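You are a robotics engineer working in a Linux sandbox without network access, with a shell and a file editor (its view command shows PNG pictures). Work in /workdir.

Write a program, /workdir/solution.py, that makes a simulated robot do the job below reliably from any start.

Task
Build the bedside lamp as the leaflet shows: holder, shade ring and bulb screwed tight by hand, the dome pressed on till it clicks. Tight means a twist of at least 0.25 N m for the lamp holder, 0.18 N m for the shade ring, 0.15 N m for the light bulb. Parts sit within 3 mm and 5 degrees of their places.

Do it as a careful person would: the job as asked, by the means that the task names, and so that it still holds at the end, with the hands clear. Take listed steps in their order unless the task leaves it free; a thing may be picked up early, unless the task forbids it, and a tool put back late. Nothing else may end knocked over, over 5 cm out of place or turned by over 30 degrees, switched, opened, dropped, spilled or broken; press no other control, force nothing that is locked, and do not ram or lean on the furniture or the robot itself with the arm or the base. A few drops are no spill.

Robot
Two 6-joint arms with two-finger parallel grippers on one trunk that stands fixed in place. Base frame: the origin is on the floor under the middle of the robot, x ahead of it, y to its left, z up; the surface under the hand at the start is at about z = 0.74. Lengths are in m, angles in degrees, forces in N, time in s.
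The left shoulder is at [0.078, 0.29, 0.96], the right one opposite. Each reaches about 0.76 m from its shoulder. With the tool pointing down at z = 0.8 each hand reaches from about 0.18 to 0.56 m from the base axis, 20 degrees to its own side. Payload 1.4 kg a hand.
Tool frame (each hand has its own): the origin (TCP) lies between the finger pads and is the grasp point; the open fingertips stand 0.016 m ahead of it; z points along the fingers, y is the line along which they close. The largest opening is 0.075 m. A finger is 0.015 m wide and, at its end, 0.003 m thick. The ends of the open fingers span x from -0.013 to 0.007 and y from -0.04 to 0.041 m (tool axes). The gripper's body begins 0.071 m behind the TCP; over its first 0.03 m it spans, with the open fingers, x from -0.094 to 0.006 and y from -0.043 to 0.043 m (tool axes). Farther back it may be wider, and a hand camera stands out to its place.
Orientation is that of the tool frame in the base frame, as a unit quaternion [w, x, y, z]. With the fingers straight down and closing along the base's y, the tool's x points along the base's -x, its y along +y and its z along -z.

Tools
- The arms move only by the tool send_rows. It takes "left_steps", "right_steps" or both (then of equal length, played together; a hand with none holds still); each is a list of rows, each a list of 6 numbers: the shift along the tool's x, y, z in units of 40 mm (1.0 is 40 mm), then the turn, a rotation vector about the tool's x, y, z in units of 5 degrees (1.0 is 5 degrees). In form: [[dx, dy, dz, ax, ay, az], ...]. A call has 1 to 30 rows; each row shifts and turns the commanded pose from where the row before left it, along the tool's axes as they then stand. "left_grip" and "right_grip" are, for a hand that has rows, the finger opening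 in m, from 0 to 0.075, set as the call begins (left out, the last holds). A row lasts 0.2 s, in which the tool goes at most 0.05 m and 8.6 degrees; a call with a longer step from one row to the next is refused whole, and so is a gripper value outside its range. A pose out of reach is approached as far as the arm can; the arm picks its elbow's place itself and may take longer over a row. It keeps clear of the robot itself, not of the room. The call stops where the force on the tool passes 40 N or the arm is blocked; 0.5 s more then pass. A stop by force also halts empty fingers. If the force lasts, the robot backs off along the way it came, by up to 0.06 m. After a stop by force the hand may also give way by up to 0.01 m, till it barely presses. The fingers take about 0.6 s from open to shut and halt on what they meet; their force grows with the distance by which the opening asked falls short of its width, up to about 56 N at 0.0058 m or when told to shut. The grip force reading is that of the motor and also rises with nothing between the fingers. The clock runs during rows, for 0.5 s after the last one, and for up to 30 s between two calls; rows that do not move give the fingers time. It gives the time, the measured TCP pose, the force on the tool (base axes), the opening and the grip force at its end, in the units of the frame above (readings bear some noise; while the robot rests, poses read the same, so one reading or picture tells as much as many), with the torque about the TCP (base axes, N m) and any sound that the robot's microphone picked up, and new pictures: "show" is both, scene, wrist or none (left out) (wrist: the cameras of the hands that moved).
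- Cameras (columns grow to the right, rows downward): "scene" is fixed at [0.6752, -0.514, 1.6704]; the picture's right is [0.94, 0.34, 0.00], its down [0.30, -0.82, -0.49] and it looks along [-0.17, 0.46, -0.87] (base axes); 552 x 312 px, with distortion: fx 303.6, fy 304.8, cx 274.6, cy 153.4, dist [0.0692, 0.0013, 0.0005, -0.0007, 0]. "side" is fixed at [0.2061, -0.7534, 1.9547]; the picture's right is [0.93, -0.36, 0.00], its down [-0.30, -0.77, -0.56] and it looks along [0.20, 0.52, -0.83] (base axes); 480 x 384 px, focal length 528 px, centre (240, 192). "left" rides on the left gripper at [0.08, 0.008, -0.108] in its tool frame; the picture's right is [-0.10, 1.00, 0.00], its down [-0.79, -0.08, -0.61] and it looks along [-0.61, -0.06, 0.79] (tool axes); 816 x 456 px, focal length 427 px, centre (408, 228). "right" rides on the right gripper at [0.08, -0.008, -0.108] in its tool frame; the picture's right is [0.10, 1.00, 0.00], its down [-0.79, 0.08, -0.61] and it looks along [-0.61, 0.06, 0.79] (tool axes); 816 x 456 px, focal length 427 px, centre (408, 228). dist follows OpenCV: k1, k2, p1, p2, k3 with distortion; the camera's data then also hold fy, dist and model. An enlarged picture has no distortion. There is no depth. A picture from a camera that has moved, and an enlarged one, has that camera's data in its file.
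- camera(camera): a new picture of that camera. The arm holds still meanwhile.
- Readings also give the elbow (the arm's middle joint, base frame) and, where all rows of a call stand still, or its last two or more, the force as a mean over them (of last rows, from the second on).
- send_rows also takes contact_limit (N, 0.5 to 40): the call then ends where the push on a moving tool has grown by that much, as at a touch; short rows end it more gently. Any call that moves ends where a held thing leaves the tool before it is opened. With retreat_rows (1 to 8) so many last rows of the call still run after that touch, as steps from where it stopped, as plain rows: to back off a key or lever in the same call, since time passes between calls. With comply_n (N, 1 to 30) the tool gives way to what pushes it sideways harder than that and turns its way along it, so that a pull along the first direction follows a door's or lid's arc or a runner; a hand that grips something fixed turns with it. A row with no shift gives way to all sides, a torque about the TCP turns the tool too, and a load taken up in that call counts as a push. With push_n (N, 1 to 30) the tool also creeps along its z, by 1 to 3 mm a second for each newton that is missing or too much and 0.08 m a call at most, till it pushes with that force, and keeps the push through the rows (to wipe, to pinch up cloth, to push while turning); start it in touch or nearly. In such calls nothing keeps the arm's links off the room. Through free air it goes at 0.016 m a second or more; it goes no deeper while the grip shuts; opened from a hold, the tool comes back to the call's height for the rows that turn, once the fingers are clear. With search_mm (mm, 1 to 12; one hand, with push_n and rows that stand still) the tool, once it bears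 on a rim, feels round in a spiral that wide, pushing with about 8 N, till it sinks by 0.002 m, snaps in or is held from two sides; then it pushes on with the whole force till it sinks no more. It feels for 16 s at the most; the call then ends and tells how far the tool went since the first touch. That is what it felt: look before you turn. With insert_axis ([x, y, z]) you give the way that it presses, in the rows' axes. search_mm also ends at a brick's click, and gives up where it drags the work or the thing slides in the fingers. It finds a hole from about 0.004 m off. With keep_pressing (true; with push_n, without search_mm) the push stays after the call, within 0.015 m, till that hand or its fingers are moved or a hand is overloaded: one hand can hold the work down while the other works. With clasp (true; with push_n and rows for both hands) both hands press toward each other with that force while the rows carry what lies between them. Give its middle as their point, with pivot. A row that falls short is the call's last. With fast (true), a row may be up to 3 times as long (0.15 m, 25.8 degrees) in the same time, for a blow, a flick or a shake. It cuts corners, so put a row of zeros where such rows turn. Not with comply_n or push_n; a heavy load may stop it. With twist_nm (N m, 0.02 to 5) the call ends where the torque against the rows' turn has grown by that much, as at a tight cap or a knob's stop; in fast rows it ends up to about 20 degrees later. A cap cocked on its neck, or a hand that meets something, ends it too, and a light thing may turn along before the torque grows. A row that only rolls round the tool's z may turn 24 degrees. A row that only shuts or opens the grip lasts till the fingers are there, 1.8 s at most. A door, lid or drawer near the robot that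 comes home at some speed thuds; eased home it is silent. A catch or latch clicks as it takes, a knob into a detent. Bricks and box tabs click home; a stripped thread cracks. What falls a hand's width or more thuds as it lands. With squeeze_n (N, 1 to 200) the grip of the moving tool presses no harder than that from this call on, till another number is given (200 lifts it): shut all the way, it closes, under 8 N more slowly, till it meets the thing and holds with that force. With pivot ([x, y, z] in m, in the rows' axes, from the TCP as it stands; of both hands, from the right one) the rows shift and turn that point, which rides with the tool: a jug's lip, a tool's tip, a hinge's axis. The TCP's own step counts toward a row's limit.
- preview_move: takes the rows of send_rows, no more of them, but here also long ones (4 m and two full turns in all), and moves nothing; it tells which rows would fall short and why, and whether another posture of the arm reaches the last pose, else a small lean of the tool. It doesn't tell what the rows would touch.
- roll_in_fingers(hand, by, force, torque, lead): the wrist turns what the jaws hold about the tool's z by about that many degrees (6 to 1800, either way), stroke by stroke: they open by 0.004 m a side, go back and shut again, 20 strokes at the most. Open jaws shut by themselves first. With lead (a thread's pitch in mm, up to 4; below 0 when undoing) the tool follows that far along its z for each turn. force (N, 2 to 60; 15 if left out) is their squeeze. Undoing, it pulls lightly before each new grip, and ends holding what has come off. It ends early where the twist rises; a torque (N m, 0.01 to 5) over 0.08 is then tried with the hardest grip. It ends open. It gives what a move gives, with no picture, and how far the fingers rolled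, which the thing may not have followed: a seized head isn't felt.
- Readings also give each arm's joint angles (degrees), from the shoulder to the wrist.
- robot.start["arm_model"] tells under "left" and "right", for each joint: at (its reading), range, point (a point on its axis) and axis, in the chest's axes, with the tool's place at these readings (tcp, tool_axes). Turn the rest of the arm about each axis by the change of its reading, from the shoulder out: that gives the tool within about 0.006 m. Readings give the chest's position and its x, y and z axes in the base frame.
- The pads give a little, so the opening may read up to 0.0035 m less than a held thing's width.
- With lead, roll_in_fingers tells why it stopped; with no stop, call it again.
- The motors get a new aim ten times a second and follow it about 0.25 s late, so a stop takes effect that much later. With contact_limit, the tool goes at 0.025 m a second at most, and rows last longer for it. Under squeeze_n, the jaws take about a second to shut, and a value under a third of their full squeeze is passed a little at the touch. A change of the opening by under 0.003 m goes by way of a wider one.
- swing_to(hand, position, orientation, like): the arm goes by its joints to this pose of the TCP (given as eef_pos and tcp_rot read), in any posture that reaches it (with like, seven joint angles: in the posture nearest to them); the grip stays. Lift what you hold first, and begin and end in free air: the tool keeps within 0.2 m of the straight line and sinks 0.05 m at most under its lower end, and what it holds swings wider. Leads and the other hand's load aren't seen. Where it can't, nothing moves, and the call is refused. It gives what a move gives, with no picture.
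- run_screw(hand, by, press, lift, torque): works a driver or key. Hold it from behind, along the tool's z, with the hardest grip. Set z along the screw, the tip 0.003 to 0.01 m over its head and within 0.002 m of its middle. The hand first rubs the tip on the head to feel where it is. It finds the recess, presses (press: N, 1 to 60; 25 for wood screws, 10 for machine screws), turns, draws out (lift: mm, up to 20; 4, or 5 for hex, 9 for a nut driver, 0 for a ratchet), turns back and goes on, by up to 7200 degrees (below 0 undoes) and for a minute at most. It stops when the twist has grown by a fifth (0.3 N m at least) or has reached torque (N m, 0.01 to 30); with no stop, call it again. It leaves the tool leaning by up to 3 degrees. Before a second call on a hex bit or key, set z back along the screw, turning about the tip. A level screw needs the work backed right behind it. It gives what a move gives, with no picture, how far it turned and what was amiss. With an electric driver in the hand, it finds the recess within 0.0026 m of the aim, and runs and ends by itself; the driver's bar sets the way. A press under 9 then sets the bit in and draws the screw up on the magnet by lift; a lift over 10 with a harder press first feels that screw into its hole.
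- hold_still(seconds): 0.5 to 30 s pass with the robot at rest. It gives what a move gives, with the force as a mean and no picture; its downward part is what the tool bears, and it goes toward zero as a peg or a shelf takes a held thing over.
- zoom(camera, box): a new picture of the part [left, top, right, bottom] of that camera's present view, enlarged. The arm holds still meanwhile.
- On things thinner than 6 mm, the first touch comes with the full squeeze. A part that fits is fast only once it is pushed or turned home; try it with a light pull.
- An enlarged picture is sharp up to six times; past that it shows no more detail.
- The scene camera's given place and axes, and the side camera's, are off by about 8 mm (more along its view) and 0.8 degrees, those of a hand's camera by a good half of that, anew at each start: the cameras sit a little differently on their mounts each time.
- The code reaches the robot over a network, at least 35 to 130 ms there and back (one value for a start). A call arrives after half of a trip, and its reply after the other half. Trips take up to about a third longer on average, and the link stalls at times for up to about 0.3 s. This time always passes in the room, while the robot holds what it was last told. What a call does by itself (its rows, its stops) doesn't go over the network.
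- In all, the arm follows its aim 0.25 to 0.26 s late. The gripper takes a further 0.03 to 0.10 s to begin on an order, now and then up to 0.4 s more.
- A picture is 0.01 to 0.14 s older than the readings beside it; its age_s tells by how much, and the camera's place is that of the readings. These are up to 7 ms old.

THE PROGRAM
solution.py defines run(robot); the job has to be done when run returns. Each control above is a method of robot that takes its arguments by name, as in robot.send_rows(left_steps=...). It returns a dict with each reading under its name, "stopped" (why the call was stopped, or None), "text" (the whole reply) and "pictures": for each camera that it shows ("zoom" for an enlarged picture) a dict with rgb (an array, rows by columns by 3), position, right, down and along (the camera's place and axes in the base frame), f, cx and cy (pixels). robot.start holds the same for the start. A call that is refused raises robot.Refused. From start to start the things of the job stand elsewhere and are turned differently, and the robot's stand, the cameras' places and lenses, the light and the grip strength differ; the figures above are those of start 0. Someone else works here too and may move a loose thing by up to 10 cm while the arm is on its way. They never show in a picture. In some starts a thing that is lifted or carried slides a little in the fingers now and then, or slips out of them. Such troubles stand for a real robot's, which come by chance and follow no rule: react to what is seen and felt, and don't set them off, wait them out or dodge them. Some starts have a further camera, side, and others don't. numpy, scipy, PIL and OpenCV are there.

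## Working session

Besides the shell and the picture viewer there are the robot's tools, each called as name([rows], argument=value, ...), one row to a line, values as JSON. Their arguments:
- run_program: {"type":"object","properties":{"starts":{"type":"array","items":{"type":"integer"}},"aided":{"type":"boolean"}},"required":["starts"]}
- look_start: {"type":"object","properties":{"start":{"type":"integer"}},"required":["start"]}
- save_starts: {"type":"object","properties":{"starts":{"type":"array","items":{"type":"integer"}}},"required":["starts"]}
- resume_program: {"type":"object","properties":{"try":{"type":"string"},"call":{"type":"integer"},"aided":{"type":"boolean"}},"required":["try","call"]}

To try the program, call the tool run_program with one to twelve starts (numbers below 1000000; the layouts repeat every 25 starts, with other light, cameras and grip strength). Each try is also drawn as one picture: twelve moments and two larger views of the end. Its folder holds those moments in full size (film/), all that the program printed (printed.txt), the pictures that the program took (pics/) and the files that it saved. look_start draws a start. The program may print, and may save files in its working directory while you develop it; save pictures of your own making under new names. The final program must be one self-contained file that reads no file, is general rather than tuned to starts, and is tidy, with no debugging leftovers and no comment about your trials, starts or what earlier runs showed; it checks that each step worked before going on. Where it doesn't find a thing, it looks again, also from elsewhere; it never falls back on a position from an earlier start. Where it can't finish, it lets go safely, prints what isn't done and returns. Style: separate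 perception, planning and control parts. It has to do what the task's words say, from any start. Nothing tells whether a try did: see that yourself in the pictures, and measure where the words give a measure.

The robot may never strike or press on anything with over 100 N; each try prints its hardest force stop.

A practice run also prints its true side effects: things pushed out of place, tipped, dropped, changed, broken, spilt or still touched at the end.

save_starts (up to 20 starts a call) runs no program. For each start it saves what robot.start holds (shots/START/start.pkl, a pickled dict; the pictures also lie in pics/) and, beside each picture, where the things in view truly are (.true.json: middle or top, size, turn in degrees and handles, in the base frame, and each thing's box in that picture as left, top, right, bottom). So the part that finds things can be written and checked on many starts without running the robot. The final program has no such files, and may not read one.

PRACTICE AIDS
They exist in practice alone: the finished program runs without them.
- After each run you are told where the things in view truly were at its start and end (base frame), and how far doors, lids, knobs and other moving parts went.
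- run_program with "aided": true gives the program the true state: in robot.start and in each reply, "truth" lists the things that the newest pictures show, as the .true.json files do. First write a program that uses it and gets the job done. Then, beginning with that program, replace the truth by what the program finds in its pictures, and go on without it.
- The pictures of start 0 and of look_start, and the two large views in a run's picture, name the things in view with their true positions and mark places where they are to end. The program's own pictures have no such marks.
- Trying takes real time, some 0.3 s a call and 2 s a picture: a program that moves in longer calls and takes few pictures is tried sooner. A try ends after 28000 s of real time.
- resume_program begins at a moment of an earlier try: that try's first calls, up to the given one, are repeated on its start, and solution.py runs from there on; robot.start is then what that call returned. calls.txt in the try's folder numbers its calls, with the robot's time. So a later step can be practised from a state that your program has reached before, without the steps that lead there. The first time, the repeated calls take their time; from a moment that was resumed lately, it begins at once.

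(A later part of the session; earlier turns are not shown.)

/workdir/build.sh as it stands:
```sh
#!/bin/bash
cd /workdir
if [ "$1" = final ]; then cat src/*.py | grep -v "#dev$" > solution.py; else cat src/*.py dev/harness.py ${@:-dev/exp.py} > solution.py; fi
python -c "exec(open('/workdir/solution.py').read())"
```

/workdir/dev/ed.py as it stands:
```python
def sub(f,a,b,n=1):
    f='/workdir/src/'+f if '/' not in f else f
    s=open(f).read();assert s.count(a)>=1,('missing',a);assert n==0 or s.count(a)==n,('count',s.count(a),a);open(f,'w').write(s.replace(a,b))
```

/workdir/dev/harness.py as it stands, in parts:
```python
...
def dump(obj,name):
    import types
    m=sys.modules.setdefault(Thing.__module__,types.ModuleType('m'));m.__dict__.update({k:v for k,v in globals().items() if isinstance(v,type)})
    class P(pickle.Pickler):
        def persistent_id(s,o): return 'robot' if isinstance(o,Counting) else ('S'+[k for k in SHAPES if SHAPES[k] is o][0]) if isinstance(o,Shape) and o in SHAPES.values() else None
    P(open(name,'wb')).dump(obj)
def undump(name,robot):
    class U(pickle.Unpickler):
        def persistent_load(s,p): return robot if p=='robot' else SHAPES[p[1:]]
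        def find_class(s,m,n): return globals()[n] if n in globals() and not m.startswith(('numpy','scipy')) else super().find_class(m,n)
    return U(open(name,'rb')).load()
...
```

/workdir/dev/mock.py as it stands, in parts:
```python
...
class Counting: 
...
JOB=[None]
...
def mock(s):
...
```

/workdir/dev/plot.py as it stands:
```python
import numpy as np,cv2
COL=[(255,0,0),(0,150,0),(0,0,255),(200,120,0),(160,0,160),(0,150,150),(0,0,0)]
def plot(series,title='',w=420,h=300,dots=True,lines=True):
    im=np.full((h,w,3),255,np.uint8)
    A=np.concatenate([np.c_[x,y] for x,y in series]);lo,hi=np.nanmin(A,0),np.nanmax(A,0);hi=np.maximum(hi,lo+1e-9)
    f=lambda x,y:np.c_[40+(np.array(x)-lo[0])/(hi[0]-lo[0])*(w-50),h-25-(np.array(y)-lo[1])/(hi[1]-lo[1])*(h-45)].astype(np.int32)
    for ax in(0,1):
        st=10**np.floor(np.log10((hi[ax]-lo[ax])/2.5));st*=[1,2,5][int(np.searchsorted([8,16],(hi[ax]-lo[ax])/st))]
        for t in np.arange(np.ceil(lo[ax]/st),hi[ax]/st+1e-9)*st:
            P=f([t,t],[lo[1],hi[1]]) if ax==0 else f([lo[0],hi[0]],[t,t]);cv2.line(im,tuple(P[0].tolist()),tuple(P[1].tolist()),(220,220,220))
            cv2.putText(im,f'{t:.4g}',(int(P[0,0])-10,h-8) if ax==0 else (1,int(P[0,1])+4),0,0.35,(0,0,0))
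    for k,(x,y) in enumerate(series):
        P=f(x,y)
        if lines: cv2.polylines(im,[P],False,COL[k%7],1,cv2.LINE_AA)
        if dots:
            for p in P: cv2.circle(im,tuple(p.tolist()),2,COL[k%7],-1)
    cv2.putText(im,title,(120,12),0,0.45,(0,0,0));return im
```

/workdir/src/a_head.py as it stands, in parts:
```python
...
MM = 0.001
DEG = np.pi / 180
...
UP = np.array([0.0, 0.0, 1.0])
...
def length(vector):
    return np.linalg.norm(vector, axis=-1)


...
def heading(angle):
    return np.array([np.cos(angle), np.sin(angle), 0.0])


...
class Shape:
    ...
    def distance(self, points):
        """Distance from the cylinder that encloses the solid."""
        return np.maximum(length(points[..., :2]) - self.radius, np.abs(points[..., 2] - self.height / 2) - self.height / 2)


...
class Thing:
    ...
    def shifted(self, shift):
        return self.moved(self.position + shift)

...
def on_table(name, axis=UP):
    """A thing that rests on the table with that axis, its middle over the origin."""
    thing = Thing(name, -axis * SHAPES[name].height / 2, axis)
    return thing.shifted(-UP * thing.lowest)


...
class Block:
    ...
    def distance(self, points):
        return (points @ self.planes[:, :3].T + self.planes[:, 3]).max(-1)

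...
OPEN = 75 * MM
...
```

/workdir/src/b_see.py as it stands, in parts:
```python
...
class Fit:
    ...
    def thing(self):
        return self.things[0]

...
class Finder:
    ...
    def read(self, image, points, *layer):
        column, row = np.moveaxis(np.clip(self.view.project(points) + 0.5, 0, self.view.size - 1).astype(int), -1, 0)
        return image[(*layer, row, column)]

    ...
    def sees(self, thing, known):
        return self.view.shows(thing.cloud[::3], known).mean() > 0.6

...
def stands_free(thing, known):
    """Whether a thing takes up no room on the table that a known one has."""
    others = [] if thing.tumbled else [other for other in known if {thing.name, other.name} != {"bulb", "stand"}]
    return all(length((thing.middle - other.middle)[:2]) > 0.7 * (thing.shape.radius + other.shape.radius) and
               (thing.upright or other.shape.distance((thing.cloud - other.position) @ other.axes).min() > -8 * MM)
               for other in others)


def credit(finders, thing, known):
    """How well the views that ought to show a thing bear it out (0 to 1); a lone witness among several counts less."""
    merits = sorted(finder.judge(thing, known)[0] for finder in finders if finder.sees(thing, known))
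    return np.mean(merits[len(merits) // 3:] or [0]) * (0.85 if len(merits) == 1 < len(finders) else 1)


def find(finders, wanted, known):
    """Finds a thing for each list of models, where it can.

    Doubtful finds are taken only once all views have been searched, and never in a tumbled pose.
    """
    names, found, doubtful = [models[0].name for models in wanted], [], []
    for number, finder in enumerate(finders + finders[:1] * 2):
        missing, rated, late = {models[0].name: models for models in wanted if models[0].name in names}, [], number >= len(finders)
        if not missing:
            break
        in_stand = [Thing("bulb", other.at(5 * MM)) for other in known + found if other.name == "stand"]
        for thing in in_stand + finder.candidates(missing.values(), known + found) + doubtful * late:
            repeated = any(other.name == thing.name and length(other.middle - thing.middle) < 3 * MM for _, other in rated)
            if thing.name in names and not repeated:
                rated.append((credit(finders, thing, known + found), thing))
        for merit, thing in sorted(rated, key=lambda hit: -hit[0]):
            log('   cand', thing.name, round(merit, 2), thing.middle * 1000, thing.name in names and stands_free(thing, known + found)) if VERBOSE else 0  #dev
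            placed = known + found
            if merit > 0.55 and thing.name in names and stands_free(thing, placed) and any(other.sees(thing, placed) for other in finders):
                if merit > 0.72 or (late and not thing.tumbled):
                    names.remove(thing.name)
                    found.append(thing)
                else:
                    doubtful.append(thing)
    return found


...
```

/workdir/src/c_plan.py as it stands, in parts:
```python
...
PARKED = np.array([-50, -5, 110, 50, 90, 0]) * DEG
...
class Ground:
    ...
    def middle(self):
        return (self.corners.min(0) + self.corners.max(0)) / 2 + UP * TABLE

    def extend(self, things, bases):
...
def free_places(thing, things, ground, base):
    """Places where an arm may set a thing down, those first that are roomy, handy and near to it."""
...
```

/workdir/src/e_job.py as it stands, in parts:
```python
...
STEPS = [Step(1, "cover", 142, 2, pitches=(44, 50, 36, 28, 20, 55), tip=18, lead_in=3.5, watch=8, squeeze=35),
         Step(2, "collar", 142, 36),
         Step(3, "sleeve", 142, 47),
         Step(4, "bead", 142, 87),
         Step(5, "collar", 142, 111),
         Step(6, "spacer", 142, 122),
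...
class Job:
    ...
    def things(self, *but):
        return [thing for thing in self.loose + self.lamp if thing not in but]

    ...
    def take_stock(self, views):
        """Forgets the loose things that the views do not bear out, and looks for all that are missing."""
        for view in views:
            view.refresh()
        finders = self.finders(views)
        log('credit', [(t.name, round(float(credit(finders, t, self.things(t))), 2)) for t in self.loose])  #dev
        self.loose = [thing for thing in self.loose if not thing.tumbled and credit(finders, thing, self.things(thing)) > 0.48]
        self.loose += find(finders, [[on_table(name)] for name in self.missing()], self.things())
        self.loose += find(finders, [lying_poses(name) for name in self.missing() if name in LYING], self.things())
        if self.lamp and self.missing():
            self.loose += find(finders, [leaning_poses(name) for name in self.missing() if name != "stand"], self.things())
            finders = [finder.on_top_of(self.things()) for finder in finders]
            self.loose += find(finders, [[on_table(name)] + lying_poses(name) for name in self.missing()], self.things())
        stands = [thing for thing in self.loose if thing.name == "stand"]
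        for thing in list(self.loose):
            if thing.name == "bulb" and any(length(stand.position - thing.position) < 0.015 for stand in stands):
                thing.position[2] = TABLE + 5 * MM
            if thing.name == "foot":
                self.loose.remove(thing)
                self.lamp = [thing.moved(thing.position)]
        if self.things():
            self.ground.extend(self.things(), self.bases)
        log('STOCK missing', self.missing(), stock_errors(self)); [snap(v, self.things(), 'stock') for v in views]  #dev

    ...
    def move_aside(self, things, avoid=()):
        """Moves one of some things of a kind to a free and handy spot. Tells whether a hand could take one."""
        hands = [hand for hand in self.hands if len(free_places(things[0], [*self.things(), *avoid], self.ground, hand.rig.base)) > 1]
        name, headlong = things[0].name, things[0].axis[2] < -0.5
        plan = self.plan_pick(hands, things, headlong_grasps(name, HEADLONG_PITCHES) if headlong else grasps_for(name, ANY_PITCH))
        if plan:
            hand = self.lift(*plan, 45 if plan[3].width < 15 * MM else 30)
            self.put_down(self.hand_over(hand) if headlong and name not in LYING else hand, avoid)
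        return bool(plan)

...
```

```bash
cd /workdir && python - <<'EOF'
exec(open('/workdir/dev/ed.py').read())
sub('b_see.py','''def find(finders, wanted, known):
    """Finds a thing for each list of models, where it can.

    Doubtful finds are taken only once all views have been searched, and never in a tumbled pose.
    """
''','''def find(finders, wanted, known, least=0.55):
    """Finds a thing for each list of models, where it can. Doubtful finds, down to the least credit, are taken last."""
''')
sub('b_see.py','''            if merit > 0.55 and thing.name in names and stands_free(thing, placed) and any(other.sees(thing, placed) for other in finders):
                if merit > 0.72 or (late and not thing.tumbled):
''','''            if merit > least and thing.name in names and stands_free(thing, placed) and any(other.sees(thing, placed) for other in finders):
                if merit > SURE or late:
''')
sub('b_see.py','''def credit(finders, thing, known):''','''SURE = 0.72


def credit(finders, thing, known):''')
sub('e_job.py','''if name != "stand"], self.things())''','''if name != "stand"], self.things(), SURE)''')
sub('e_job.py','''        hands = [hand for hand in self.hands if len(free_places(things[0], [*self.things(), *avoid], self.ground, hand.rig.base)) > 1]
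''','''        taken = [*(self.things() if things[0].upright else self.things(things[0])), *avoid]
        hands = [hand for hand in self.hands if len(free_places(things[0], taken, self.ground, hand.rig.base)) > 1]
''')
EOF
./build.sh
cat > dev/mock3.py <<'EOF'
exec(open('/workdir/dev/mock.py').read().split("if __name__")[0])
import traceback
def states(s):
    real=Job.pick
    def pick(self,step):
        if step.number>6: raise SystemExit
        dump(self,f'/workdir/dev/st/{s}_{step.number}.pkl');return real(self,step)
    Job.pick=pick;mock(s);Job.pick=real
def overlap(t,others):
    for o in others:
        if length((t.middle-o.middle)[:2])<0.15:
            if o.name=='foot' and len(others)and t.lowest>5*MM: continue
            l=(t.cloud-o.position)@o.axes
            if o.name in('foot','cover'):
                r=length(l[:,:2]);top=np.where(r<14*MM,o.shape.height,19.5*MM if o.name=='cover' else 16.5*MM)
                if ((r<o.shape.radius)&(l[:,2]<top-MM)).any(): return True
            elif o.shape.distance(l).min()<0: return True
    return False
def case(kind,seed):
    rng=np.random.default_rng(seed);s=int(rng.integers(25))
    name,pose=kind.split('/');k={'cover':1,'collar':int(rng.choice([2,5])),'sleeve':3,'bead':4,'spacer':6}[name]
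    job=JOB[0]=undump(f'/workdir/dev/st/{s}_{k}.pkl',Counting(None));job.s=s;job.rows=0;job.note=[];job.now=name;job.k=0
    for h in job.hands: h.joints=h.aim=PARKED.copy();h.held=None;h.opening=OPEN
    for t in [t for t in job.loose if t.name==name]: job.loose.remove(t)
    while True:
        r=rng.uniform(0.025,0.055) if pose=='on' else rng.uniform(0.07,0.2);place=job.lamp[0].position*[1,1,0]+heading(rng.uniform(0,7))*r
        yaw=rng.uniform(0,2*np.pi)
        axis={'up':UP,'on':UP,'lie':heading(yaw),'head':-UP*np.cos(3*DEG)+heading(yaw)*np.sin(3*DEG)}[pose]
        t=on_table(name,axis).shifted(place+UP*(21.5*MM if pose=='on' else 0))
        if not overlap(t,job.things()) and t.middle[0]>0.24: break
    job.loose.append(t);job.ground.extend(job.things(),job.bases);t0=time.time()
    try: job.pick(STEPS[k-1]);res='OK'
    except Trouble as e: res='FAIL %s %s'%(e,[f.name for f in traceback.extract_tb(e.__traceback__)][2:])
    print(kind,seed,'lay',s,'at',t.middle[:2]*1000,'rel',(t.middle-job.lamp[0].position)[:2]*1000,'yaw',round(yaw/DEG)%180,' '.join(job.note),res,'%.0fs'%(time.time()-t0),flush=True)
if sys.argv[1]=='states':
    for s in sys.argv[2:]: states(int(s))
else:
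    for kind in sys.argv[1].split(','):
        for seed in (range(*map(int,sys.argv[2].split(':'))) if ':' in sys.argv[2] else map(int,sys.argv[2].split(','))): case(kind,seed)
EOF
mkdir -p dev/st; export OMP_NUM_THREADS=1; (python dev/mock3.py states $(seq 0 12) > /tmp/s1.txt 2>&1 &  python dev/mock3.py states $(seq 13 24) > /tmp/s2.txt 2>&1; wait); cat /tmp/s1.txt /tmp/s2.txt | grep -v "^start" | cut -c1-170
```

```text
    DRAG left [622. 121. 740.] [422. -49. 740.] 18
    cov: R44 w29/10 col: L30 w33/10 sle: L30 w33/10 bea: L30 w33/10 col: L30 w33/10 spa: L30 w33/10 hol: | R [49.6 44.1] cpu 26 rows 1662
    DRAG right [592. -75. 740.] [542. -35. 740.] 6
    DRAG right [541.5 -33.5 740. ] [431.5 -43.5 740. ] 10
    cov: R44 w28/10 col: L40 w32/10 sle: R30 L30 w33/10 bea: R30 w33/10 col: L30 w33/10 spa: L30 w33/10 hol: | R [50. 45.] cpu 31 rows 1909
    DRAG right [594. -22. 740.] [394. -12. 740.] 12
    cov: R44 w28/10 col: L30 w33/9 sle: L30 w28/9 bea: L30 w33/9 col: L30 w33/9 spa: R30 w33/9 hol: | R [44.7 44.6] cpu 23 rows 1388
    DRAG right [ 528. -125.  740.] [458. -95. 740.] 6
    DRAG left [457.7 -93.9 740. ] [437.7 -63.9 740. ] 3
    cov: L44 w28/10 col: L30 w33/10 sle: R30 w28/10 bea: L30 w33/10 col: R30 w33/10 spa: L30 w33/10 hol: | R [51.6 44.8] cpu 26 rows 1726
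    DRAG right [674. -45. 740.] [554.  45. 740.] 11
    DRAG left [553.4  46.8 740. ] [433.4  66.8 740. ] 9
    cov: L44 w28/10 col: R30 w34/10 sle: L30 w33/10 bea: L30 w33/10 col: L40 w33/10 spa: R30 w34/10 hol: | R [44.7 51.3] cpu 28 rows 1800
    cov: R44 w28/10 col: L40 w32/10 sle: L30 w32/10 bea: R40 w33/10 col: L49 w32/10 spa: L30 w32/10 hol: | R [54.1 44.9] cpu 23 rows 1430
    DRAG left [600.  12. 740.] [520. 142. 740.] 12
    DRAG left [520.6 143.2 740. ] [440.6  83.2 740. ] 8
    cov: L44 w27/10 col: L30 w33/10 sle: L30 w33/10 bea: R30 w33/10 col: L30 w33/10 spa: R30 w33/10 hol: | R [44.  51.6] cpu 32 rows 1766
    DRAG left [590.   2. 740.] [500. -78. 740.] 9
    DRAG right [499.3 -79.5 740. ] [429.3  40.5 740. ] 11
    cov: L44 w29/10 col: L30 w34/10 sle: L30 w29/10 bea: L30 w34/10 col: L30 w34/10 spa: R30 w33/10 hol: | R [44.6 51.1] cpu 27 rows 1778
    DRAG right [ 640. -125.  740.] [420. -35. 740.] 18
    cov: L44 w29/9 col: R30 w32/10 sle: R30 w33/10 bea: L30 w34/9 col: L40 w34/9 spa: L30 w34/9 hol: | R [48.3 45. ] cpu 30 rows 1613
    DRAG right [ 570. -153.  740.] [ 480. -173.  740.] 6
    cov: L50 w28/10 col: R30 w32/10 sle: L46 w33/10 bea: R40 w32/10 col: R30 w32/10 spa: R30 w32/10 hol: | R [63.1 43.2] cpu 33 rows 1654
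    DRAG right [ 516. -117.  740.] [426. -67. 740.] 6
    cov: R44 w28/10 col: L30 w32/10 sle: L30 w33/10 bea: L46 w32/10 col: L30 w33/10 spa: L46 w32/10 hol: | R [51.4 43.7] cpu 32 rows 1454
    DRAG left [706.  -9. 740.] [596. -39. 740.] 8
    DRAG right [595.2 -40.6 740. ] [455.2 -80.6 740. ] 14
    cov: L50 w34/10 col: L46 w34/10 sle: R30 L30 w34/10 bea: L30 w34/10 col: L30 w34/10 spa: R30 w32/10 hol: | R [54.3 44.6] cpu 41 rows 1861
    DRAG right [ 501. -183.  740.] [ 451. -123.  740.] 6
    DRAG right [ 451.  -121.8  740. ] [441.  -71.8 740. ] 4
    cov: R44 w28/10 col: R30 w33/10 sle: L30 w33/10 bea: R30 w33/10 col: L30 w33/10 spa: L30 w33/10 hol: | R [51.5 43.3] cpu 31 rows 1592
    DRAG right [571. -48. 740.] [481. -88. 740.] 9
    DRAG right [480.5 -86.8 740. ] [470.5 -26.8 740. ] 6
    cov: L44 w33/10 col: L30 w33/10 sle: L30 w33/10 bea: L30 w33/10 col: L40 w33/10 spa: L30 w33/10 hol: | R [51.9 49.6] cpu 24 rows 1635
    DRAG left [457. -85. 740.] [407.  35. 740.] 9
    cov: L44 w29/10 col: L30 w34/10 sle: L30 w34/10 bea: R30 w33/10 col: L30 w34/10 spa: L30 w34/10 hol: | R [44.7 48.3] cpu 25 rows 1362
    DRAG left [533. 191. 740.] [423. 111. 740.] 9
    cov: L44 w28/10 col: L30 w33/10 sle: L30 w33/10 bea: L30 w33/10 col: L30 w33/10 spa: R30 w32/10 hol: | R [40.4 55.8] cpu 22 rows 1368
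    DRAG left [658.  70. 740.] [458. 100. 740.] 13
    DRAG right [457.6  98.9 740. ] [407.6 108.9 740. ] 6
    cov: L44 w27/10 col: L30 w32/10 sle: R30 w32/10 bea: L30 w32/10 col: R30 w32/10 spa: L30 w32/10 hol: | R [41.1 54.2] cpu 25 rows 1702
    DRAG left [472.  25. 740.] [442.  35. 740.] 3
    cov: R44 w28/10 col: L30 w33/10 sle: L30 w33/10 bea: R46 w33/10 col: L30 w33/10 spa: L30 w33/10 hol: | R [44.6 51.8] cpu 23 rows 1623
    DRAG left [459. 172. 740.] [399.  92. 740.] 7
    cov: R44 w28/9 col: L30 w33/10 sle: L30 w33/10 bea: L52 w33/10 col: R30 w33/9 spa: L30 w33/10 hol: | R [38.6 52. ] cpu 27 rows 1484
    DRAG right [576. -92. 740.] [ 496. -112.  740.] 7
    DRAG left [ 496.  -110.7  740. ] [ 476.  -110.7  740. ] 3
    cov: R44 w28/10 col: R30 w33/10 sle: R30 w28/10 bea: R30 w33/10 col: L40 w32/10 spa: L40 w32/10 hol: | R [57.9 45.1] cpu 26 rows 1748
    DRAG left [ 321. -145.  740.] [ 361. -125.  740.] 3
    cov: R44 w29/10 col: L30 w33/8 sle: L30 w28/9 bea: L30 w33/8 col: L30 w33/8 spa: R30 w34/10 hol: | R [51.6 35.4] cpu 28 rows 1503
    DRAG right [ 623. -113.  740.] [ 443. -183.  740.] 13
    DRAG right [ 442.8 -182.   740. ] [ 392.8 -102.   740. ] 8
    cov: R44 w29/10 col: L30 w33/10 sle: L30 w33/10 bea: L30 w33/10 col: L30 w33/10 spa: L30 w33/10 hol: | R [51.4 40.2] cpu 27 rows 1628
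    DRAG right [500. -80. 740.] [420. -70. 740.] 6
    cov: R44 w27/10 col: L30 w34/10 sle: L30 w34/10 bea: L30 w34/10 col: L46 w34/10 spa: R40 w32/10 hol: | R [51.8 43.9] cpu 26 rows 1488
    DRAG left [472.  13. 740.] [432.  53. 740.] 5
    cov: L44 w27/10 col: L30 w32/10 sle: L30 w33/10 bea: L30 w32/10 col: L30 w33/10 spa: R30 w33/10 hol: | R [44.8 51.1] cpu 33 rows 1491
    DRAG left [ 422. -104.  740.] [432. -64. 740.] 3
    cov: L44 w28/10 col: L30 w33/10 sle: R30 w28/10 bea: L30 w33/10 col: R40 w33/10 spa: L30 w33/10 hol: | R [52.  42.2] cpu 32 rows 1594
```

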